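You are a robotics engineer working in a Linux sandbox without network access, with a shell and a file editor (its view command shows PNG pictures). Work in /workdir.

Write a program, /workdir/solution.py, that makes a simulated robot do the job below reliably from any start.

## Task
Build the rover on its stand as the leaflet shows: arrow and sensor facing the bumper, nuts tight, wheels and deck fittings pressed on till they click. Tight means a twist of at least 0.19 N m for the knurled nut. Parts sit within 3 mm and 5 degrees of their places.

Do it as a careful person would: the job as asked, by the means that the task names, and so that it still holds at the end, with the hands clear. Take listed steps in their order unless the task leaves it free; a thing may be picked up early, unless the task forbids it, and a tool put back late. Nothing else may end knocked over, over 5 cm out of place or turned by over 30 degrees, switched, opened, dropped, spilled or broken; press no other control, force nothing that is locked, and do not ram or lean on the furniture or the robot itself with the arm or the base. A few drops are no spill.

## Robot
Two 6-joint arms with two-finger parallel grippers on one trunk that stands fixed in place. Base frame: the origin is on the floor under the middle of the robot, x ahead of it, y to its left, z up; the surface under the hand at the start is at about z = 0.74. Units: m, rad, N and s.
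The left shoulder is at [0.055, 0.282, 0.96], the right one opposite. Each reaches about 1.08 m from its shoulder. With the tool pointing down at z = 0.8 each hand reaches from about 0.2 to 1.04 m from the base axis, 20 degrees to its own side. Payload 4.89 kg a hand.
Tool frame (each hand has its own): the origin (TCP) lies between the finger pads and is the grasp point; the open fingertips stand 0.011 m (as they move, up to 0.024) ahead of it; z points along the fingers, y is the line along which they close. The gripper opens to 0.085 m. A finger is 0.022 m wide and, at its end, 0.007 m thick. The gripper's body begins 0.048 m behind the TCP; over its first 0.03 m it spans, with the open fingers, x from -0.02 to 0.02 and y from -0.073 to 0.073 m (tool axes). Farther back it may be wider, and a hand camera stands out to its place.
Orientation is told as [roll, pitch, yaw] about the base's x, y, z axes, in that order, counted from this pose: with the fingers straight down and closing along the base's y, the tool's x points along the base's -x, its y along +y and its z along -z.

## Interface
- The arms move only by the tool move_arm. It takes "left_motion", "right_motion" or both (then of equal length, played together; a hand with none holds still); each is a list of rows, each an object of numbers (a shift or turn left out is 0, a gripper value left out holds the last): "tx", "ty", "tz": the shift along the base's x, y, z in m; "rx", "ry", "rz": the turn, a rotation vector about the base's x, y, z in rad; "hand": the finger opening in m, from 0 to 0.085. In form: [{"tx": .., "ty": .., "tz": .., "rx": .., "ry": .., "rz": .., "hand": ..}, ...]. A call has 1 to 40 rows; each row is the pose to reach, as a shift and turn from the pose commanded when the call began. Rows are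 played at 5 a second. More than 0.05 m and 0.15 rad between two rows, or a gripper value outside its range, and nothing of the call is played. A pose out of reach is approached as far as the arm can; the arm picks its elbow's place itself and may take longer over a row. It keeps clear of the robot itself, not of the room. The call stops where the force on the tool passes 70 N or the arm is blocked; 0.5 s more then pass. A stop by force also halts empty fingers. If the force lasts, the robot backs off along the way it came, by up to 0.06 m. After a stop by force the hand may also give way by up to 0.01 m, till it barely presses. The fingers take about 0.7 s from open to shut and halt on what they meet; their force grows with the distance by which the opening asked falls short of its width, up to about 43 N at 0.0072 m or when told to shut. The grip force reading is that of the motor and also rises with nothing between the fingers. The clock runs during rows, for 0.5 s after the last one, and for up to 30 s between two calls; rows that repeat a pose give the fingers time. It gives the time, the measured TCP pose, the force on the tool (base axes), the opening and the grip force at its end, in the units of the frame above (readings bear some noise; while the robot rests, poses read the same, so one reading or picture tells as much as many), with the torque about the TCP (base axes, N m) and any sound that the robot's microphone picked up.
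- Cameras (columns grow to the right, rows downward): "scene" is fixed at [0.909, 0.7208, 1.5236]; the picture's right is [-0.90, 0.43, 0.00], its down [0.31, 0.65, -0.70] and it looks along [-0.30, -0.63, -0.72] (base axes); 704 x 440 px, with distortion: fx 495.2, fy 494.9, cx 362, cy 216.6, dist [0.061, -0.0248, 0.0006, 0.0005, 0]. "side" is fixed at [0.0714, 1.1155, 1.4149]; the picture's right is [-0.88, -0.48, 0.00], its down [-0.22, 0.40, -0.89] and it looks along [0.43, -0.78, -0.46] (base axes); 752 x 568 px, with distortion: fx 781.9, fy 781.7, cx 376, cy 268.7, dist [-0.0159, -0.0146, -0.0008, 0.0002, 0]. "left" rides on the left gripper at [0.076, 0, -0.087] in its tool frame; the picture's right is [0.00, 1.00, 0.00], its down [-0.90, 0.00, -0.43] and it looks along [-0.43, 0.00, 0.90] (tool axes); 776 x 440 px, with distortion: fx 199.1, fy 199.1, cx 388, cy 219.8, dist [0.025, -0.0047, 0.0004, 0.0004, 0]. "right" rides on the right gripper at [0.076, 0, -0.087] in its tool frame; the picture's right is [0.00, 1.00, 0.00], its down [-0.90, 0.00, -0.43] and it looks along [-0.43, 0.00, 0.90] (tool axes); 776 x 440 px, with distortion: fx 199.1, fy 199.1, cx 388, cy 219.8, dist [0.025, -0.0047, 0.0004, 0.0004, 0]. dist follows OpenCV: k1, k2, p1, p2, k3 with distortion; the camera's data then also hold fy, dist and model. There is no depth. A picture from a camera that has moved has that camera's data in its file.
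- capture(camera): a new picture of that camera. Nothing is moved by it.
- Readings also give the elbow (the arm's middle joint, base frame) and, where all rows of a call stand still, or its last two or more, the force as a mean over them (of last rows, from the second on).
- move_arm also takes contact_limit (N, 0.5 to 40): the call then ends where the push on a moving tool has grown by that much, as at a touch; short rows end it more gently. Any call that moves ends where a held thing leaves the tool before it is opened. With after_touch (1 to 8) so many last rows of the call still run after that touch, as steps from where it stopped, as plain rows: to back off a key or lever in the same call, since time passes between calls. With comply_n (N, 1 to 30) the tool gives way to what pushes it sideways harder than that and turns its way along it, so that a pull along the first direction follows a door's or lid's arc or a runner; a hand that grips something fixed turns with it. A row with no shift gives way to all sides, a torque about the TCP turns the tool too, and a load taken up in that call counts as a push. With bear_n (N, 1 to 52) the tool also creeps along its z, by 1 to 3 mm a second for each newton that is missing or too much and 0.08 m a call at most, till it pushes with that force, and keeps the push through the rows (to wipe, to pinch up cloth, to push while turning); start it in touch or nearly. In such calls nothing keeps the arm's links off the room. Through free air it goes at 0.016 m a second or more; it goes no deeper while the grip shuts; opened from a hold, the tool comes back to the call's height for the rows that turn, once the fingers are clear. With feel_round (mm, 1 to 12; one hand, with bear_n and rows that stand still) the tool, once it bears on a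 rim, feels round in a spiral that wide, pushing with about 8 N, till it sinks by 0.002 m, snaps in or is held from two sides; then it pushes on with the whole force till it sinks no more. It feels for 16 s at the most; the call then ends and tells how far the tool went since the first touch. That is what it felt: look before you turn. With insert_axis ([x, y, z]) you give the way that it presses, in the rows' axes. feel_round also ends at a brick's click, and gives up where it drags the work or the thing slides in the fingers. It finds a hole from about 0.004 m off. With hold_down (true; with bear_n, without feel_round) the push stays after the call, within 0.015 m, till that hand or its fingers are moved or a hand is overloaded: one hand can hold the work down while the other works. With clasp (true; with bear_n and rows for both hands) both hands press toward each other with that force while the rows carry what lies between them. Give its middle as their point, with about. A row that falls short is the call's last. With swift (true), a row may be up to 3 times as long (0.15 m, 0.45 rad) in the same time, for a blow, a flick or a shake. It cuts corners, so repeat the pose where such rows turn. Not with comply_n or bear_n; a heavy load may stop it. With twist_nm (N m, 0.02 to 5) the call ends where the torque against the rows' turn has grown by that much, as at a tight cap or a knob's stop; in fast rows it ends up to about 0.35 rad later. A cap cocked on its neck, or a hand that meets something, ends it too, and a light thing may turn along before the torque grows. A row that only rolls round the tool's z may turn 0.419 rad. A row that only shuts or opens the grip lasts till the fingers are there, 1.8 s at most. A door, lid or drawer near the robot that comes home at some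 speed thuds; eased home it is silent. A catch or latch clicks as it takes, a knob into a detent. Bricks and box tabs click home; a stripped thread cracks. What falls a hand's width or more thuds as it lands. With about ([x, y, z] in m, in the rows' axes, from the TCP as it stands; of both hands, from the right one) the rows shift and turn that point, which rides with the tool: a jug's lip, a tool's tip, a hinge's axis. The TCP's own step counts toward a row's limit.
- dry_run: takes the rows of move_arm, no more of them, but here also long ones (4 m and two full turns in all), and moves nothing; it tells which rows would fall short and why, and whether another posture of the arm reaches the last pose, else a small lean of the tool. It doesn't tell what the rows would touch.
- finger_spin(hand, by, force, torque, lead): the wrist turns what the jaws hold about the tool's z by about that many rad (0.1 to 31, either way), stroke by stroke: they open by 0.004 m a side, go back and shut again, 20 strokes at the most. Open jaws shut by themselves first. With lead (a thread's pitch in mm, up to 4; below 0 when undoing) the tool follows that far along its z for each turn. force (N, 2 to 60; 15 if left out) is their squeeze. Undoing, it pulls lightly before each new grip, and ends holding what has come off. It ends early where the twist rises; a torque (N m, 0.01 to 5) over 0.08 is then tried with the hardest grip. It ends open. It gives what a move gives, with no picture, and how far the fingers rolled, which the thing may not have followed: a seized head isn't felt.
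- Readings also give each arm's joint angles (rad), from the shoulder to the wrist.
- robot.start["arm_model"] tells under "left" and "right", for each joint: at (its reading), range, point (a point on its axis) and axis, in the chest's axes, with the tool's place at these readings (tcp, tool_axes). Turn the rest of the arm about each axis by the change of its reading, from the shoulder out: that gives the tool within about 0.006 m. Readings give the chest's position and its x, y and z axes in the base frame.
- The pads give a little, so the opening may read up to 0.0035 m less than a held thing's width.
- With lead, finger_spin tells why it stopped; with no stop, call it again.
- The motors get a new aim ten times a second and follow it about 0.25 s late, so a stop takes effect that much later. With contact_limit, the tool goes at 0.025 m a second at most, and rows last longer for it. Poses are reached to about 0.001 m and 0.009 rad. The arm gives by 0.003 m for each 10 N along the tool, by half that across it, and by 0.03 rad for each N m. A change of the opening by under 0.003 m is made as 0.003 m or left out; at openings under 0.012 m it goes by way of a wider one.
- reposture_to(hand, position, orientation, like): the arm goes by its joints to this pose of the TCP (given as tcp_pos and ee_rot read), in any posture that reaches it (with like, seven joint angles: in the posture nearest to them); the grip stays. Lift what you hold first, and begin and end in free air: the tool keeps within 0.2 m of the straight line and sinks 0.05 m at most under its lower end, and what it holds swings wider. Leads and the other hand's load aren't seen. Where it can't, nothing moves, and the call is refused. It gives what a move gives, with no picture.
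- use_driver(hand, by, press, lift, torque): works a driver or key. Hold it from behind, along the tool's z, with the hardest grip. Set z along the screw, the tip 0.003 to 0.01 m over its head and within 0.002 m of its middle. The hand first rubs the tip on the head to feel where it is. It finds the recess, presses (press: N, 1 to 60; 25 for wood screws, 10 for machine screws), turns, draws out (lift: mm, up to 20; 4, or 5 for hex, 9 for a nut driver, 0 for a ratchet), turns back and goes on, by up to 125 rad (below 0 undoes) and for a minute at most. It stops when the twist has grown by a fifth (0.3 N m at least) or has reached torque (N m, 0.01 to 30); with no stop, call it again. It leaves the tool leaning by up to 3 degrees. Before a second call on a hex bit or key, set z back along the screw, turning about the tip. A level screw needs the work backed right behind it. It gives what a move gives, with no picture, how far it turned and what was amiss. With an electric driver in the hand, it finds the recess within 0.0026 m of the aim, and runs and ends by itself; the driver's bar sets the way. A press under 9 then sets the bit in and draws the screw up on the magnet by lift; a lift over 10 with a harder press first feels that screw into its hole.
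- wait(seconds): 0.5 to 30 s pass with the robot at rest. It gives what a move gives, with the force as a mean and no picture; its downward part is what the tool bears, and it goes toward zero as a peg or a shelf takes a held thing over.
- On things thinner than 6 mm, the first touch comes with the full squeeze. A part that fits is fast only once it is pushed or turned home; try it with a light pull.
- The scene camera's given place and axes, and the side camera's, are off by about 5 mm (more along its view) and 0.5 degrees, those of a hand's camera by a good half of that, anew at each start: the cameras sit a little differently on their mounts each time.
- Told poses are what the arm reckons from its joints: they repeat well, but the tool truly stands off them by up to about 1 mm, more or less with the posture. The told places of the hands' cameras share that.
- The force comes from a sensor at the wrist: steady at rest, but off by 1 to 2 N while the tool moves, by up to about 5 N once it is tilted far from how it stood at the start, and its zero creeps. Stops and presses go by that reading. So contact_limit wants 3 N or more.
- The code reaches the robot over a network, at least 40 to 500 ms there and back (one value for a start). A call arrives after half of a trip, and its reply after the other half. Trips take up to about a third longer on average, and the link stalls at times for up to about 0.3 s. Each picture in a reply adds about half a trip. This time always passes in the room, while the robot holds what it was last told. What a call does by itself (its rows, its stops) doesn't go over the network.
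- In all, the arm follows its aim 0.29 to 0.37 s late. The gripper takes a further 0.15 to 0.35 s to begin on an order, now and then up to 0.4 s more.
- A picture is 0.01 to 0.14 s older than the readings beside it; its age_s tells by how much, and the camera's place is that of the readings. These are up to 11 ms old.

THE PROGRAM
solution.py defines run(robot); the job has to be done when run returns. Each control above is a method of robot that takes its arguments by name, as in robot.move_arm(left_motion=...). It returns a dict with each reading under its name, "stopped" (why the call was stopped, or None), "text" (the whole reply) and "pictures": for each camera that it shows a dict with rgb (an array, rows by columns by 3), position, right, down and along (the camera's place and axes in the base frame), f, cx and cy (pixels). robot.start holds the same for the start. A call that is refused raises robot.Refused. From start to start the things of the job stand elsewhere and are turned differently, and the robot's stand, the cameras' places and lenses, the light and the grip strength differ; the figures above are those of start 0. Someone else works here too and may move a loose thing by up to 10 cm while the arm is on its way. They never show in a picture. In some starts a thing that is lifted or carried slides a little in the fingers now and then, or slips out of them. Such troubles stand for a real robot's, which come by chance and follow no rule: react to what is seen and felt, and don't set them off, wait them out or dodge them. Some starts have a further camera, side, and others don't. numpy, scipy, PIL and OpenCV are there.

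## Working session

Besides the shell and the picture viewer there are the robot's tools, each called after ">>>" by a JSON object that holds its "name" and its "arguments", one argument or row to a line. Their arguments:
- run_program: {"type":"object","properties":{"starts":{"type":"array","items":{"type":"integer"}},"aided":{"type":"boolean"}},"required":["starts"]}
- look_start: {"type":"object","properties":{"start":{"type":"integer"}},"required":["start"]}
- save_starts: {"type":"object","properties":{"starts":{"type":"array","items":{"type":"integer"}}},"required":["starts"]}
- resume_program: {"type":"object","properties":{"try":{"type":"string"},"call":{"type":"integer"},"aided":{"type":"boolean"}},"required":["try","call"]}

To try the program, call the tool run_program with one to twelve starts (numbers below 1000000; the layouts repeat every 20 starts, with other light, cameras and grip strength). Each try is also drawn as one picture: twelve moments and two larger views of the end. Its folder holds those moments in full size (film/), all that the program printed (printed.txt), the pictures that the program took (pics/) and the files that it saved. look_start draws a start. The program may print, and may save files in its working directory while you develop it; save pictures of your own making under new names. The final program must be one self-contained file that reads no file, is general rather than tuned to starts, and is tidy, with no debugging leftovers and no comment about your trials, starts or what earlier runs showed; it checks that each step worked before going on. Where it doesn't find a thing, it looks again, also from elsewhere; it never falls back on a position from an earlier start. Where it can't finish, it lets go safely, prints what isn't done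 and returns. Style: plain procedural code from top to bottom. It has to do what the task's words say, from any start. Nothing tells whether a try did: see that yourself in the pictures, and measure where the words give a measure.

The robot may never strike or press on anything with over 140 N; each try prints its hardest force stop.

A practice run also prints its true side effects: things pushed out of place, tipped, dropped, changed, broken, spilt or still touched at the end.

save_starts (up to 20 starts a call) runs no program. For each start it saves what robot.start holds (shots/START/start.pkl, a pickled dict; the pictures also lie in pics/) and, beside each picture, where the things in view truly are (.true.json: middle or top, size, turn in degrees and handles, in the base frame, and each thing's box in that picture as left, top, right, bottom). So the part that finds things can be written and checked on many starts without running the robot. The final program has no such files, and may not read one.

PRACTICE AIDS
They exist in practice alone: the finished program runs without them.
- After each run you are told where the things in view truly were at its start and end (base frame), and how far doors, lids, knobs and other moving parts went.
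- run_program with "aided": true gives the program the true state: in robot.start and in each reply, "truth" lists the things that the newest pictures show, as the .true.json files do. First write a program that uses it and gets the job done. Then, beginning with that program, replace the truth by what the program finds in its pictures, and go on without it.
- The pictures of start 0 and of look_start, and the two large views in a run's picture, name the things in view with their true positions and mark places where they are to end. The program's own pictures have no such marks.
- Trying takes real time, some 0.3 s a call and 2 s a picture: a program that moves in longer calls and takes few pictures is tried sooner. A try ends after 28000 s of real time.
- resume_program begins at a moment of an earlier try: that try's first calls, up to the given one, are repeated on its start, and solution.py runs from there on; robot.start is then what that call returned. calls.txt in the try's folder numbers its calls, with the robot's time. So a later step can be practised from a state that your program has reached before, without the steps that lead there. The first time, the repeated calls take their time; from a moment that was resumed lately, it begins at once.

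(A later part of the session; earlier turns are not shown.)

```bash
cd /workdir && cat tools/odd.sh; tools/odd.sh "023_start33[789]" 2>&1 | cut -c1-220 | head -120; ls runs/023_start337; for r in runs/023_*; do echo $r $(grep -c -i "snap" $r/printed.txt) ; done
```

```text
#!/bin/bash
# odd.sh RUNGLOB : unusual lines of traces
for d in /workdir/runs/$1; do echo "--- $(basename $d)"; grep -v "^          " $d/trace.txt | grep -v "move_arm.*contact F" | grep -vE "seated .* False \[.*[0-9]{2}\.[0-9 ]*\]\[" | grep -E "False|failed|thud|left the tool|pop|put_aside|seems gone|search|REST|refused|passed its limit|out of reach|feel_round|blocked|Traceback|Error|plan None" | sed 's/the commanded pose is now the measured one//; s/np.float64//g; s/move_arm //; s/{.bear_n.: 8, .feel_round.: 3, .insert_axis.*\]} |/FEEL/' | cut -c1-${W:-130}; done
--- 023_start337
[189|354]  pick False w 0.0327
[195|362]  quick wheel False 0.00 [ 569.1 -288.5  776.5][  -0.2   -8.9 -179.7] moved [0. 0. 0.]
[195|362]  refit motor False -0.55 [ 654.6 -203.2  761.5][179.8  -1.5   0. ] moved [0. 0. 0.]
[195|362]  search motor [ 654.6 -189.5  761.5]
[294|548]  left {} | stopped in row 5 (left hand): the held thing left the tool;  F [1.5, 0.2, 0.2] w 0.0
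[294|548]  travel failed left [600.3  -7.7 843.9][ 179.9    0.  -180. ] at [655.1 113.6 856.3][ 179.6   -0.2 -126. ]
[296|552]  search deck [655.4 113.6 896.3]
[316|581]  plan left deck REST least 0.8 cost 0.99 w 58 pick spin -90 lean 0 room [4.] place spin 6 lean 8 room [9.5] grip [-0.1  
[323|598]  pick False w 0.066
[331|608]  plan left deck REST least 0.8 cost 1.24 w 58 pick spin -90 lean 0 room [4.] place spin 6 lean 8 room [9.6] grip [-10.1 
[338|626]  pick False w 0.066
[346|636]  plan left deck REST least 0.8 cost 1.24 w 59 pick spin 75 lean 0 room [4.1] place spin -9 lean 8 room [9.6] grip [-10.2
[353|651]  pick False w 0.0669
[359|659]  plan left deck REST least 0.8 cost 1.34 w 58 pick spin -90 lean 0 room [3.7] place spin 6 lean 8 room [9.6] grip [-0.1 
[366|674]  pick False w 0.066
[374|684]  plan left deck REST least 0.8 cost 1.33 w 58 pick spin -90 lean 0 room [4.1] place spin 6 lean 8 room [9.6] grip [-20.1
[381|702]  pick False w 0.066
[389|712]  plan left deck REST least 0.8 cost 1.42 w 58 pick spin -90 lean 0 room [4.] place spin 6 lean 8 room [9.6] grip [19.9  
[395|730]  left {} | stopped in row 1 (left hand): the held thing left the tool;  F [0.2, 0.0, 2.0] w 0.0
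[397|733]  pick False w 0.066
[405|743]  plan left deck REST least 0.8 cost 0.67 w 59 pick spin -75 lean 0 room [2.] place spin 4 lean 3 room [12.] grip [-0.2  
[413|763]  left {'contact_limit': 9} | stopped in row 5 (left hand): the held thing left the tool;  F [0.4, -0.4, 0.5] w 0.0456
[415|766]  search deck [769.6 130.8 819.3]
[429|789]  lift False
[437|801]  plan left deck REST least 0.8 cost 0.98 w 59 pick spin -75 lean 20 room [1.2] place spin 3 lean 21 room [8.1] grip [-1.
[486|900]  left FEEL the left tool went since the first touch: [-0.0003, -0.0013, 0.0] stopped in row 2 (left hand): it sank and b
[577|1375]  seated front left wheel False [-18.2 186.3  -0.5][ 0.8 -0.1 -4.5]
[611|1438]  seated front right wheel False [  23.6 -213.7   -3.3][ 1.2 -0.5  1.8]
[688|1581]  seated rear left wheel False [-38.3 180.6  -0.8][ 0.7  0.  -4.5]
[722|1643]  seated rear right wheel False [   3.8 -210.8   -3. ][0.6 0.1 2.3]
[818|1845]  right FEEL the right tool went since the first touch: [-0.0007, -0.0021, -0.0029] stopped in row 2 (right hand): it sa
[843|1882]  plan right sensor REST least 0.8 cost 0.85 w 77 pick spin -45 lean 20 room [4.4] place spin -15 lean 20 room [12.] gri
[956|2091]  plan right beacon REST least 0.8 cost 2.08 w 35 pick spin 2 lean 1 room [3.5] place spin 0 lean 0 room [7.8] grip [ 5.
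[1015|2228]  cpu {'call': 6, 'travel': 14, 'fit_edges': 87, 'refined': 47, 'best_fit': 61, 'find': 36, 'fit_camera': 14, 'refit': 
--- 023_start338
[360|1106]  seated front left wheel False [  6.  205.   -3.1][-0.8 -0.5 -3.4]
[394|1176]  seated front right wheel False [  23.2 -211.4   -1.6][0.3 0.2 0.1]
[474|1353]  seated rear left wheel False [-16.6 199.9  -3.1][-0.5 -0.5 -3.3]
[508|1431]  seated rear right wheel False [   2.5 -210.2   -0.9][ 0.1 -0.5  0.7]
[626|1674]  plan right sensor REST least 0.8 cost 4.67 w 45 pick spin 113 lean 4 room [4.9] place spin 0 lean 7 room [12.] grip [5
[649|1753]  plan right sensor REST least -0.4 cost 4.05 w 45 pick spin 1 lean 37 room [5.8] place spin 90 lean 60 room [4.4] grip 
[671|1828]  plan right sensor REST least -0.4 cost 2.80 w 16 pick spin -91 lean 45 room [12.] place spin -0 lean 45 room [1.8] gri
[815|2186]  right FEEL the right tool went since the first touch: [0.002, 0.0027, -0.0015] stopped in row 2 (right hand): it sank 
[834|2235]  right FEEL the right tool went since the first touch: [0.0022, 0.0024, -0.0013] stopped in row 2 (right hand): it sank
[853|2279]  right FEEL the right tool went since the first touch: [0.0005, -0.0017, -0.0049] stopped in row 2 (right hand): it san
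--- 023_start339
[181|325]  right {} | stopped in row 1 (right hand): the held thing left the tool;  F [-0.1, 0.7, -0.4] w 0.0
[183|329]  search motor [ 754.1 -192.   861.5]
[199|349]  lift False
[248|438]  left {} | stopped in row 4 (left hand): the held thing left the tool;  F [-0.1, 0.1, -0.2] w 0.0
[248|438]  travel failed left [699.8  -8.5 821.4][-179.8    0.  -179.8] at [719.1 210.4 852.2][-179.4    0.7  149.1]
[250|441]  search battery [718.8 211.  892.1]
[280|479]  left {} | stopped in row 1 (left hand): the held thing left the tool;  F [0.8, -0.5, -0.3] w 0.0
[280|479]  travel failed left [699.8 -11.  828.4][180.    0.2  90.2] at [727.1 308.8 858.7][-176.9   -0.2 -133.9]
[282|482]  search battery [725.8 310.1 898.6]
[442|1073]  seated front left wheel False [ 18.2 191.   -1.9][-0.2  0.4 -4.9]
[476|1130]  seated front right wheel False [  24.  -210.2   -2.9][ 0.9 -0.1 -0.4]
[555|1268]  seated rear left wheel False [ -3.3 183.9  -2.7][-0.8  0.1 -4.8]
[589|1329]  seated rear right wheel False [   2.9 -209.6   -1.8][0.4 0.5 0. ]
[802|1703]  plan right beacon REST least 0.8 cost 2.21 w 35 pick spin -30 lean 2 room [4.7] place spin 0 lean 0 room [7.9] grip [-
calls.txt
film
film.png
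pics
printed.txt
sheet_0065_front_left_motor.jpg
sheet_0105_front_right_motor.jpg
sheet_0138_rear_left_motor.jpg
sheet_0172_rear_right_motor.jpg
sheet_0189_rear_right_motor.jpg
sheet_0209_rear_right_motor.jpg
sheet_0243_battery.jpg
sheet_0278_deck.jpg
sheet_0310_deck.jpg
sheet_0323_deck.jpg
sheet_0338_deck.jpg
sheet_0353_deck.jpg
sheet_0366_deck.jpg
sheet_0381_deck.jpg
sheet_0397_deck.jpg
sheet_0429_deck.jpg
sheet_0453_deck.jpg
sheet_0494_front_nut.jpg
sheet_0529_rear_nut.jpg
sheet_0564_front_left_wheel.jpg
sheet_0598_front_right_wheel.jpg
sheet_0676_rear_left_wheel.jpg
sheet_0709_rear_right_wheel.jpg
sheet_0789_board.jpg
sheet_0837_sensor.jpg
sheet_0858_sensor.jpg
sheet_0900_antenna.jpg
sheet_0950_beacon.jpg
sheet_0971_beacon.jpg
solution.py
state_0065_front_left_motor.pkl
state_0105_front_right_motor.pkl
state_0138_rear_left_motor.pkl
state_0172_rear_right_motor.pkl
state_0189_rear_right_motor.pkl
state_0209_rear_right_motor.pkl
state_0243_battery.pkl
state_0278_deck.pkl
state_0310_deck.pkl
state_0323_deck.pkl
state_0338_deck.pkl
state_0353_deck.pkl
state_0366_deck.pkl
state_0381_deck.pkl
state_0397_deck.pkl
state_0429_deck.pkl
state_0453_deck.pkl
state_0494_front_nut.pkl
state_0529_rear_nut.pkl
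state_0564_front_left_wheel.pkl
state_0598_front_right_wheel.pkl
state_0632_press.pkl
state_0676_rear_left_wheel.pkl
state_0709_rear_right_wheel.pkl
state_0743_press.pkl
state_0789_board.pkl
state_0837_sensor.pkl
state_0858_sensor.pkl
state_0900_antenna.pkl
state_0950_beacon.pkl
state_0971_beacon.pkl
state_1015_end.pkl
trace.txt
views.pkl
runs/023_start322 0
runs/023_start324 0
runs/023_start328 0
runs/023_start329 0
runs/023_start332 0
runs/023_start333 0
runs/023_start334 0
runs/023_start335 0
runs/023_start336 0
runs/023_start337 0
runs/023_start338 0
runs/023_start339 0
```

```bash
cd /workdir && wc -l src/* && cat src/a_head.py src/b_shapes.py src/c_arm.py
```

```text
   87 src/a_head.py
  238 src/b_shapes.py
  150 src/c_arm.py
   76 src/d_pictures.py
  128 src/e_fit.py
  212 src/f_find.py
  172 src/g_room.py
  208 src/h_survey.py
  222 src/i_grasp.py
  214 src/j_handle.py
  197 src/z_run.py
 1904 total
from itertools import product

import cv2
import numpy as np
from scipy.linalg import block_diag
from scipy.ndimage import gaussian_filter, maximum_filter
from scipy.spatial.transform import Rotation

MM = 0.001
X, Y, Z = np.eye(3)
TABLE = 0.74
WOOD = np.array([185, 152, 108])

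# The materials' colours in hundredths: how often each brightness of SHADES comes up, the redness and the
# yellowness at that brightness, and the spread of these two. "floor" is the bench and the card trays.
SHADES = (3.0, 3.6, 4.1, 4.5, 4.9, 5.25, 5.6)
COLOURS = {
    "floor": [(0, 1, 10, 34, 41, 9, 1), (26, 31, 25, 23, 21, 13, 3), (17, 50, 42, 37, 35, 25, 6), (4, 7)],
    "black": [(35, 45, 16, 4, 0, 0, 0), (13, 12, 7, 6, 6, 5, 4), (12, 12, 6, 6, 7, 6, 4), (7, 11)],
    "grey": [(8, 12, 25, 33, 20, 2, 0), (8, 7, 7, 6, 4, 3, 2), (8, 7, 7, 5, 2, 1, 0), (6, 10)],
    "white": [(0, 0, 7, 22, 20, 38, 13), (10, 10, 16, 17, 9, 5, 0), (14, 22, 28, 29, 13, 7, -2), (4, 6)],
    "steel": [(0, 3, 8, 19, 38, 22, 10), (8, 10, 12, 15, 9, 4, 1), (12, 20, 25, 26, 13, 5, 1), (5, 7)],
    "red": [(3, 17, 44, 30, 5, 1, 0), (91, 136, 124, 100, 56, 30, 10), (-3, 14, 17, 9, 4, 2, 1), (16, 6)],
    "yellow": [(1, 8, 13, 19, 48, 10, 1), (45, 41, 30, 26, 16, 11, 2), (21, 92, 136, 134, 114, 55, 10), (4, 20)],
    "brass": [(0, 10, 45, 25, 8, 9, 3), (68, 55, 41, 35, 21, 11, 0), (33, 88, 121, 105, 83, 69, 2), (5, 17)],
    "orange": [(0, 4, 24, 52, 15, 4, 1), (79, 81, 76, 61, 44, 29, 5), (57, 75, 122, 140, 72, 32, 10), (6, 20)],
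    "green": [(2, 13, 50, 27, 5, 2, 1), (-50, -79, -64, -25, -12, 0, 1), (40, 70, 63, 52, 32, 15, 10), (25, 12)],
    "teal": [(3, 15, 39, 37, 6, 0, 0), (-35, -88, -115, -106, -46, -20, -5), (21, 12, 5, 3, 6, 4, 3), (20, 5)],
    "blue": [(5, 10, 11, 36, 25, 10, 3), (-10, -23, -37, -60, -35, -7, -2), (-25, -48, -62, -71, -49, -20, -5), (13, 11)],
}
FLOOR = 0


# ---------------------------------------------------------------- poses (4 x 4 matrices)

def pose(at=(0, 0, 0), turn=(0, 0, 0)):
    """Pose from a place and either a rotation vector or a rotation matrix."""
    out = np.eye(4)
    out[:3, :3] = turn if np.ndim(turn) == 2 else Rotation.from_rotvec(turn).as_matrix()
    out[:3, 3] = at
    return out


def inverse(frame):
    return pose(-frame[:3, :3].T @ frame[:3, 3], frame[:3, :3].T)


def apply(frame, points):
    return np.asarray(points) @ frame[:3, :3].T + frame[:3, 3]


def shifted(frame, by):
    return pose(frame[:3, 3] + by, frame[:3, :3])


def nudged(frame, step):
    """The frame shifted by step[:3] and turned about its own origin by step[3:], in base axes."""
    return pose(frame[:3, 3] + step[:3], (Rotation.from_rotvec(step[3:]) * Rotation.from_matrix(frame[:3, :3])).as_matrix())


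def turn_about(point, turn):
    """The pose that turns things about a point by a rotation vector."""
    return pose(point, turn) @ pose(-np.asarray(point))


def step_between(start, end):
    turn = Rotation.from_matrix(end[:3, :3] @ start[:3, :3].T).as_rotvec()
    return np.r_[end[:3, 3] - start[:3, 3], turn]


def length(vector):
    return float(np.linalg.norm(vector))


def unit(vectors):
    return vectors / np.maximum(np.linalg.norm(vectors, axis=-1, keepdims=True), 1e-12)


def angle(a, b):
    return float(np.arccos(np.clip(unit(a) @ unit(b), -1, 1)))


def turn_between(a, b):
    """The rotation vector of the shortest turn from one direction to another."""
    return unit(np.cross(a, b) + 1e-12 * X) * angle(a, b)


# ---------------------------------------------------------------- shapes (given in mm)

def solid(colour, low, high, is_round=False):
    """A convex solid between two rings of corners: its planes and its edges."""
    low, high = np.array(low, float) * MM, np.array(high, float) * MM
    n = len(low)
    this, following = np.arange(n), np.roll(np.arange(n), -1)
    middle = (low.mean(0) + high.mean(0)) / 2
    cap = np.cross(low[1] - low[0], low[2] - low[1])
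    normals = unit(np.vstack([np.cross(low[following] - low, high - low), cap, cap]))
    anchors = np.vstack([low, low[0], high[0]])
    normals *= np.sign(((anchors - middle) * normals).sum(1))[:, None]
    return {"colour": list(COLOURS).index(colour), "normals": normals, "offsets": (normals * anchors).sum(1),
            "corners": np.vstack([low, high]),
            "starts": np.vstack([low, high, low[following]]),
            "ends": np.vstack([low[following], high[following], high[following]]),
            "faces": np.c_[np.tile(this, 3), np.r_[np.full(n, n), np.full(n, n + 1), following]],
            "smooth": np.r_[np.zeros(2 * n, bool), np.full(n, is_round)]}


def prism(colour, outline, span, axis=2, is_round=False, taper=1.0):
    """An outline drawn out along one axis; the outline's coordinates are the two next axes."""
    outline = np.array(outline, float)
    centre = outline.mean(0)
    rings = [np.roll(np.c_[centre + (outline - centre) * scale, np.full(len(outline), level)], axis - 2, 1)
             for scale, level in zip((1.0, taper), span)]
    return solid(colour, *rings, is_round)


def box(colour, *spans):
    """A box from three spans; a single number stands for a span of that much to either side."""
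    x, y, z = [(-span, span) if np.isscalar(span) else span for span in spans]
    return prism(colour, [(x[0], y[0]), (x[1], y[0]), (x[1], y[1]), (x[0], y[1])], z)


def rod(colour, radius, span, at=(0, 0), axis=2, end_radius=None):
    turns = np.linspace(0, 2 * np.pi, 12 if radius < 5 else 20 if radius < 15 else 36, endpoint=False)
    outline = at + np.c_[np.cos(turns), np.sin(turns)] * radius / np.cos(turns[1] / 2) ** 0.5
    return prism(colour, outline, span, axis, True, (end_radius or radius) / radius)


def placed(part, frame):
    """A solid carried into another frame."""
    normals = part["normals"] @ frame[:3, :3].T
    return dict(part, normals=normals, offsets=part["offsets"] + normals @ frame[:3, 3],
                **{key: apply(frame, part[key]) for key in ("corners", "starts", "ends")})


def batches(shape, rows):
    """Points or rays in batches, so that the tables of them against all the shape's planes stay small."""
    size = 100_000 // len(shape["offsets"])
    return [rows[start:start + size] for start in range(0, len(rows) or 1, size)]


def depths(shape, points):
    """How far each point lies outside the shape (below 0: inside)."""
    return np.concatenate([np.maximum.reduceat(batch @ shape["normals"].T - shape["offsets"], shape["first"], 1).min(1)
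                           for batch in batches(shape, points)])


def skin_points(part, spacing):
    """Points spread over the faces of one solid, with their normals."""
    points, normals = [], []
    for normal, offset in zip(part["normals"], part["offsets"]):
        corners = part["corners"][np.abs(part["corners"] @ normal - offset) < 1e-6]
        along = unit(corners[1] - corners[0])
        axes = np.array([along, np.cross(normal, along)])
        flat = corners @ axes.T
        lines = []
        for low, high in zip(flat.min(0), flat.max(0)):
            count = int((high - low) / spacing + 0.5) or 1
            lines.append(low + (high - low) * (np.arange(count) + 0.5) / count)
        grid = np.stack(np.meshgrid(*lines), -1).reshape(-1, 2) @ axes + normal * offset
        grid = grid[(grid @ part["normals"].T - part["offsets"]).max(1) < 1e-6]
        points.append(grid)
        normals.append(np.tile(normal, (len(grid), 1)))
    return np.vstack(points), np.vstack(normals)


def make_shape(solids, spacing=2.0):
    """Join solids into one shape with points on its edges and on its skin."""
    def joined(key):
        return np.concatenate([part[key] for part in solids])

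    first = np.cumsum([0] + [len(part["offsets"]) for part in solids])[:-1]
    starts, runs = joined("starts"), joined("ends") - joined("starts")
    counts = np.maximum(1, np.round(np.linalg.norm(runs, axis=1) / (spacing * MM))).astype(int)
    edge = np.repeat(np.arange(len(starts)), counts)
    share = np.concatenate([(np.arange(count) + 0.5) / count for count in counts])
    corners = joined("corners")
    centre = (corners.min(0) + corners.max(0)) / 2
    shape = {"solids": solids, "normals": joined("normals"), "offsets": joined("offsets"), "first": first,
             "colours": np.array([part["colour"] for part in solids]), "corners": corners, "centre": centre,
             "radius": np.linalg.norm(corners - centre, axis=1).max(), "spacing": spacing * MM,
             "edge points": starts[edge] + runs[edge] * share[:, None], "edge ways": unit(runs)[edge],
             "edge faces": np.vstack([part["faces"] + at for part, at in zip(solids, first)])[edge],
             "edge smooth": joined("smooth")[edge],
             "edge solid": np.repeat(np.arange(len(solids)), [len(part["starts"]) for part in solids])[edge]}
    skins = [skin_points(part, 1.5 * spacing * MM) for part in solids]
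    points, normals = (np.vstack(column) for column in zip(*skins))
    colours = np.repeat(shape["colours"], [len(skin[0]) for skin in skins])
    outer = depths(shape, points + normals * 0.02 * MM) > 0
    shape.update({"skin": points[outer], "skin normals": normals[outer], "skin colours": colours[outer]})
    return shape


def cast(shape, origin, ways):
    """Where rays from a point first meet the shape (in lengths of their ways; inf for a miss), and on which solid."""
    hits, solids = [], []
    for batch in batches(shape, ways):
        slope = batch @ shape["normals"].T
        slope[np.abs(slope) < 1e-12] = 1e-12
        reach = (shape["offsets"] - shape["normals"] @ origin) / slope
        enter = np.maximum.reduceat(np.where(slope < 0, reach, -np.inf), shape["first"], 1)
        leave = np.minimum.reduceat(np.where(slope > 0, reach, np.inf), shape["first"], 1)
        enter[(enter > leave) | (leave < 0)] = np.inf
        hits.append(enter.min(1))
        solids.append(enter.argmin(1))
    return np.concatenate(hits), np.concatenate(solids)


def chassis_solids():
    """Chassis on its stand. Origin: top middle of the plate; x points away from the bumper."""
    solids = [box("red", 88, 55.2, (-3, 0)), box("black", (-98.7, -88), 49, (4, 15.2)),
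              box("red", (-88, -85.4), 45, (0, 12)), box("black", 94, 41.7, (-25, -3))]
    for end in (1, -1):
        axle, post = end * 53.5, (end * 78, 0)
        solids += [rod("steel", 6, (0, 27), post), rod("steel", 3, (27, 41.3), post),
                   rod("steel", 3, (41.3, 44.5), post, end_radius=2),
                   box("red", (axle - 16.5, axle + 16.5), 2.8, (0, 11)),
                   box("red", (end * 16.7, end * 19.3), 10, (0, 6)),
                   box("red", 10, (end * 36, end * 38.6), (0, 6)),
                   box("black", (end * 88.1, end * 94), 15.2, (-3, 0)),
                   box("black", 15.2, (end * 55.3, end * 61.2), (-25, 0))]
        for side in (1, -1):
            solids.append(box("red", (axle - 16.4, axle + 16.4), (side * 53.3, side * 55.8), (0, 7.8)))
            solids += [box("red", (axle + wall * 13.8, axle + wall * 16.4), (side * 29, side * 53.3), (0, 7.8))
                       for wall in (1, -1)]
    return solids


def deck_solids():
    """Origin: middle of the top face; the arrow points along -x."""
    face = (-0.5, 0.05)
    return [box("white", 88.1, 28.1, (-8, 0)), prism("red", [(-53.4, -10), (-53.4, 10), (-64.7, 0)], face),
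            rod("black", 3.2, face, (78, 0)), rod("black", 3.2, face, (-78, 0)),
            rod("black", 2.9, face, (44, 17)), rod("black", 4.9, face, (44, -15)),
            box("black", (12.7, 17.3), 7.9, face), box("black", (-13.3, -8.7), 15.9, face),
            box("black", (-45, -35), 5, face)]


def bin_solids():
    """The bin beside the trays, with its cloth."""
    return [box("grey", 158, (side * 119, side * 124), (0, 85)) for side in (1, -1)] + [
        box("grey", (end * 153, end * 158), 124, (0, 85)) for end in (1, -1)] + [
        box("grey", 153, 119, (0, 3)), rod("blue", 90, (3, 62), (-5, 10), end_radius=70)]


SHAPES = {
    "chassis": make_shape(chassis_solids(), 3),
    "deck": make_shape(deck_solids()),
    "bin": make_shape(bin_solids(), 8),
    # In the bin's frame: the walls beside and behind it, and room for the folds of its cloth.
    "walls": make_shape([box("floor", (-900, 300), (-250, -124), (0, 900)), box("blue", 110, 100, (0, 110)),
                         box("floor", (200, 300), (-250, 1200), (0, 900))], 200),
    "leaflet": make_shape([prism("white", [(0, 0), (257, 148.5), (256.5, 149.4), (0, 1)], (-210, 210), axis=1)], 10),
    # Trays: the origin lies between the outer faces of the two gearboxes; y points the shafts' way.
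    "left tray": make_shape([box("floor", (-92.5, 167), (-70, 230), (-8.7, 0))], 6),
    "right tray": make_shape([box("floor", (-167, 92.5), (-70, 230), (-8.7, 0)),
                              box("floor", (-149.5, -101.5), (-55, 215.5), (0, 9))], 6),
    # Motor and wheel: y is the axle, pointing away from the rover.
    "motor": make_shape([box("yellow", 12.65, (-21.2, 0), 12.65), rod("steel", 12.6, (-43.6, -21.2), axis=1),
                         rod("black", 12.3, (-47.5, -43.6), axis=1), rod("brass", 4.1, (0, 7.6), axis=1),
                         rod("steel", 2.3, (7.6, 17), axis=1), rod("steel", 2.3, (17, 20), axis=1, end_radius=1)]),
    "wheel": make_shape([rod("black", 27.85, (-8.3, 8.3), axis=1), rod("white", 18.8, (-8.8, 8.8), axis=1),
                         rod("blue", 8.9, (8.8, 10), axis=1), rod("black", 2.7, (-8.85, -8), axis=1)], 3),
    "battery": make_shape([box("blue", 15.4, 34.3, 11.9)], 3),
    "nut": make_shape([rod("brass", 12.4, (-1.9, 7.5)), rod("brass", 5.7, (-7.5, -1.9)),
                       rod("black", 3.3, (-7.55, 7.55))], 1.5),
    # Deck fittings: the origin comes to lie on the deck's top, z points up.
    "board": make_shape([box("black", 18.1, 24.1, (0, 11.2)), box("green", 18.1, 24.1, (11.2, 12.8)),
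                         box("steel", (-5.8, 6.2), (11.5, 24.8), (12.8, 18.8)),
                         box("black", (-5.9, 6.5), (-9, 3.4), (12.8, 13.8)),
                         rod("steel", 2.8, (12.8, 17.7), (-9.7, -16.8)), rod("steel", 2.8, (12.8, 17.7), (-2.6, -16.8)),
                         box("black", (11, 15), 7.5, (-7.2, 0)), box("black", (-15, -11), 15.5, (-7.2, 0))]),
    "sensor": make_shape([box("teal", 7.75, 7.75, (0, 42.3)), box("teal", (-5.6, 8.4), 22.5, (42.3, 64.9)),
                          box("teal", 4.7, 4.7, (-7.2, 0))]
                         + [rod(colour, radius, span, (side * 12, 53.6), axis=0) for side in (1, -1)
                            for colour, radius, span in (("steel", 8, (-13.9, -5.6)), ("black", 6.3, (-14, -13)))]),
    "antenna": make_shape([rod("black", 6.3, (0, 24)), rod("black", 3.8, (24, 78.5), end_radius=2.6),
                           rod("brass", 2.7, (-7.2, 0))]),
    "beacon": make_shape([rod("black", 4.4, (-7.2, 0)), rod("black", 9.3, (0, 5.2)), rod("orange", 9.05, (5.2, 22.5)),
                          rod("orange", 9.05, (22.5, 25.7), end_radius=7),
                          rod("orange", 7, (25.7, 27.8), end_radius=3)], 1.5),
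}

# The turns that leave a part looking the same: their axis and their number.
SYMMETRY = {"motor": (Y, 4), "battery": (Z, 2), "wheel": (Y, 360), "nut": (Z, 360), "antenna": (Z, 360), "beacon": (Z, 360)}


def twins(kind, at):
    """All the poses in which a part looks as it does in this one."""
    axis, count = SYMMETRY.get(kind, (Z, 1))
    return at @ np.array([pose(turn=axis * 2 * np.pi * number / count) for number in range(count)])


def nearest_twin(kind, at, like):
    options = twins(kind, at)
    return options[np.argmax((options[:, :3, :3] * like[:3, :3]).sum((1, 2)))]


def fingertip(opening):
    """How far the fingertips stand ahead of the TCP; the fingers swing forward as they shut."""
    return np.sqrt(0.0575 ** 2 - (opening / 2 - 0.0055) ** 2) - 0.033


def gripper_shape(opening, whole=True):
    """The gripper in its tool frame; not whole: only what its own camera can see."""
    key = ("gripper", round(opening / MM), whole)
    if key not in SHAPES:
        half, tip = key[1] / 2, fingertip(opening) / MM
        knuckle = (63 + min(7, half * 0.3), -64 - half * 0.61)
        solids = [prism("black", [(-30, -48), (30, -48), (42, -80), (36, -97), (-36, -97), (-42, -80)], (-19, 19), 0)]
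        for side in (1, -1):
            link = [(half + 2, tip - 38), (half + 13.5, tip - 38), (half + 32, tip - 47),
                    (knuckle[0], knuckle[1] + 4), (knuckle[0] - 4, knuckle[1] - 6), (8, -85)]
            link = cv2.convexHull(np.float32(link) * np.float32([side, 1]))[:, 0]
            solids += [box("black", 11, (side * half, side * (half + 7)), (tip - 38, tip)),
                       box("black", 11, (side * (half + 7), side * (half + 13.5)), (tip - 40, tip - 6.5)),
                       prism("black", link, (-19, 19), 0)]
        solids.append(rod("black", 38, (-170, -97)))
        if whole:
            solids += [box("black", (62, 99), 22, (-118, -81)), box("black", (35, 70), 10, (-128, -100)),
                       box("black", (-56, -30), 22, (-123, -81)), rod("black", 42, (-240, -170))]
        SHAPES[key] = make_shape(solids, 4)
    return SHAPES[key]


# ---------------------------------------------------------------- moving the arms

HANDS = {"left": 1, "right": -1}
OTHER = {"left": "right", "right": "left"}
DOWN = np.diag([-1.0, 1.0, -1.0])
CAMERA_MOUNT = pose((0.0763, 0, -0.0868), unit(np.array([[0, 1, 0], [-0.9028, 0, -0.4301], [-0.4301, 0, 0.9028]])).T)
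OPEN = 0.085


def upright(at, spin=0.0, lean=(0, 0, 0)):
    """A tool pose: fingers down, spun about the vertical, then leaned by a rotation vector."""
    return pose(at, (Rotation.from_rotvec(lean) * Rotation.from_rotvec(Z * spin)).as_matrix() @ DOWN)


def read_tool(job, hand):
    reply = job["reply"]
    turn = Rotation.from_euler("xyz", reply[hand + "_ee_rot"]).as_matrix() @ DOWN
    return pose(reply[hand + "_tcp_pos"], turn)


def read_force(job, hand):
    return np.array(job["reply"][hand + "_force"])


def read_opening(job, hand):
    return job["reply"][hand + "_opening"]


def arm_frames(model, joints):
    """Points and axes of the joints, and the tool's pose, for these joint angles."""
    carried, points, axes = pose(model["chest"]), [], []
    for point, axis, change in zip(model["point"], model["axis"], joints - model["at"]):
        points.append(apply(carried, point))
        axes.append(carried[:3, :3] @ axis)
        turn = cv2.Rodrigues(axis * change)[0]
        carried = carried @ pose(point - turn @ point, turn)
    return np.array(points), np.array(axes), carried @ pose(model["tcp"], model["tool_axes"].T)


def solve_joints(model, goal, joints):
    """Joint angles near the given ones that bring the tool to the goal, or None."""
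    for _ in range(12):
        points, axes, tool = arm_frames(model, joints)
        error = step_between(tool, goal)
        if length(error) < 1e-3:
            free = model["range"][:, 1] > model["range"][:, 0]
            room = np.minimum(joints - model["range"][:, 0], model["range"][:, 1] - joints)
            bent = 0.2 < joints[3] < 2.65 and abs(np.sin(joints[5])) > 0.3
            return joints if bent and room[free].min() > 0.04 else None
        jacobian = np.c_[np.cross(axes, tool[:3, 3] - points), axes].T
        step = jacobian.T @ np.linalg.solve(jacobian @ jacobian.T + 1e-5 * np.eye(6), error)
        joints = joints + step * min(1.0, 0.6 / np.abs(step).max())
    return None


def spin_and_lean(model, tool):
    """Undo upright(); the spin is counted the way round that the wrist can follow."""
    lean = turn_between(-Z, tool[:3, 2])
    level = Rotation.from_rotvec(-lean).as_matrix() @ tool[:3, :3] @ DOWN
    out = tool[:3, 3] - 0.24 * tool[:3, 2] - model["point"][0]
    bearing = np.arctan2(out[1], out[0]) + np.sign(model["point"][0, 1]) * 0.135 / length(out[:2])
    unrolled = np.cross((-np.sin(bearing), np.cos(bearing), 0), tool[:3, 2]) @ tool[:3, :3]
    guess = bearing + np.arctan2(unrolled[1], unrolled[0])
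    return guess + (np.arctan2(level[1, 0], level[0, 0]) - guess + np.pi) % (2 * np.pi) - np.pi, lean


def way_between(model, start, goal, stride=0.045, turn_stride=0.13):
    """Evenly spaced tool poses along the straight way to the goal, the goal included."""
    ends = [np.hstack([tool[:3, 3], *spin_and_lean(model, tool)]) for tool in (start, goal)]
    change = ends[1] - ends[0]
    count = int(max(length(change[:3]) / stride, (abs(change[3]) + length(change[4:])) / turn_stride)) + 1
    stages = [ends[0] + change * (i + 1) / count for i in range(count)]
    return [upright(stage[:3], stage[3], stage[4:]) for stage in stages]


def joints_at(job, hand, goal):
    """The arm's joint angles at a tool pose, or None if it is out of reach."""
    model = job[hand]["model"]
    joints = model["at"]
    for tool in way_between(model, arm_frames(model, joints)[2], goal, 0.4, 1.0):
        joints = solve_joints(model, tool, joints) if joints is not None else None
    return joints


def rows_for(aim, tools):
    return [dict(zip(("tx", "ty", "tz", "rx", "ry", "rz"), map(float, step_between(aim, tool)))) for tool in tools]


def call(job, control, **arguments):
    """Run one control of the robot, keep its readings and count the clicks it heard."""
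    try:
        reply = getattr(job["robot"], control)(**arguments)
    except job["robot"].Refused as refusal:
        print(f"The robot refused {control}: {refusal}")
        reply = {"stopped": "refused", "text": ""}
    job["reply"] = {**job["reply"], **reply}
    for line in reply["text"].splitlines():
        if line.startswith("heard"):
            job["clicks"] += line.count("snap") + line.count("click") - line.count("pop")
    return job["reply"]


def correct_aim(job, hand):
    """Keep the record of the commanded pose true to where the unloaded tool stands."""
    error = step_between(job[hand]["aim"], read_tool(job, hand))
    is_off = length(error[:3]) > 1.8 * MM or length(error[3:]) > 0.012
    job[hand]["aim"] = nudged(job[hand]["aim"], error * (1.0 if is_off else 0.25))
    return not is_off


def play(job, hand, tools, opening=None, **options):
    """Lead the tool through these poses. Returns False if it was stopped on the way."""
    arm = job[hand]
    while tools:
        rows = rows_for(arm["aim"], tools[:40])
        count = next((i for i, row in enumerate(rows) if length([row["rx"], row["ry"], row["rz"]]) > 2.4), len(rows))
        if opening is not None:
            rows[0]["hand"], opening = float(opening), None
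        start, arm["aim"] = arm["aim"], tools[count - 1]
        if call(job, "move_arm", **{hand + "_motion": rows[:count]}, **options)["stopped"]:
            line, tool = unit(arm["aim"][:3, 3] - start[:3, 3]), read_tool(job, hand)
            on_line = shifted(start, line * ((tool[:3, 3] - start[:3, 3]) @ line))
            near = np.abs(step_between(on_line, tool)).max() < 0.01
            arm["aim"] = on_line if near else tool
            return False
        tools = tools[count:]
    return True


def move(job, hand, goal, opening=None, stride=0.045):
    """Go straight to a pose in free air. Returns whether the tool is there."""
    for _ in range(3):
        if not play(job, hand, way_between(job[hand]["model"], job[hand]["aim"], goal, stride), opening):
            return False
        if correct_aim(job, hand):
            return True
        if "out of reach" in job["reply"]["text"]:
            break
    return False


def slide(job, hand, goal, stride, **options):
    """Go straight to a pose slowly, where the tool may touch something. Returns False if stopped."""
    return play(job, hand, way_between(job[hand]["model"], job[hand]["aim"], goal, stride), **options)


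def set_fingers(job, hand, opening):
    call(job, "move_arm", **{hand + "_motion": [{"hand": float(min(opening, OPEN))}]})
```

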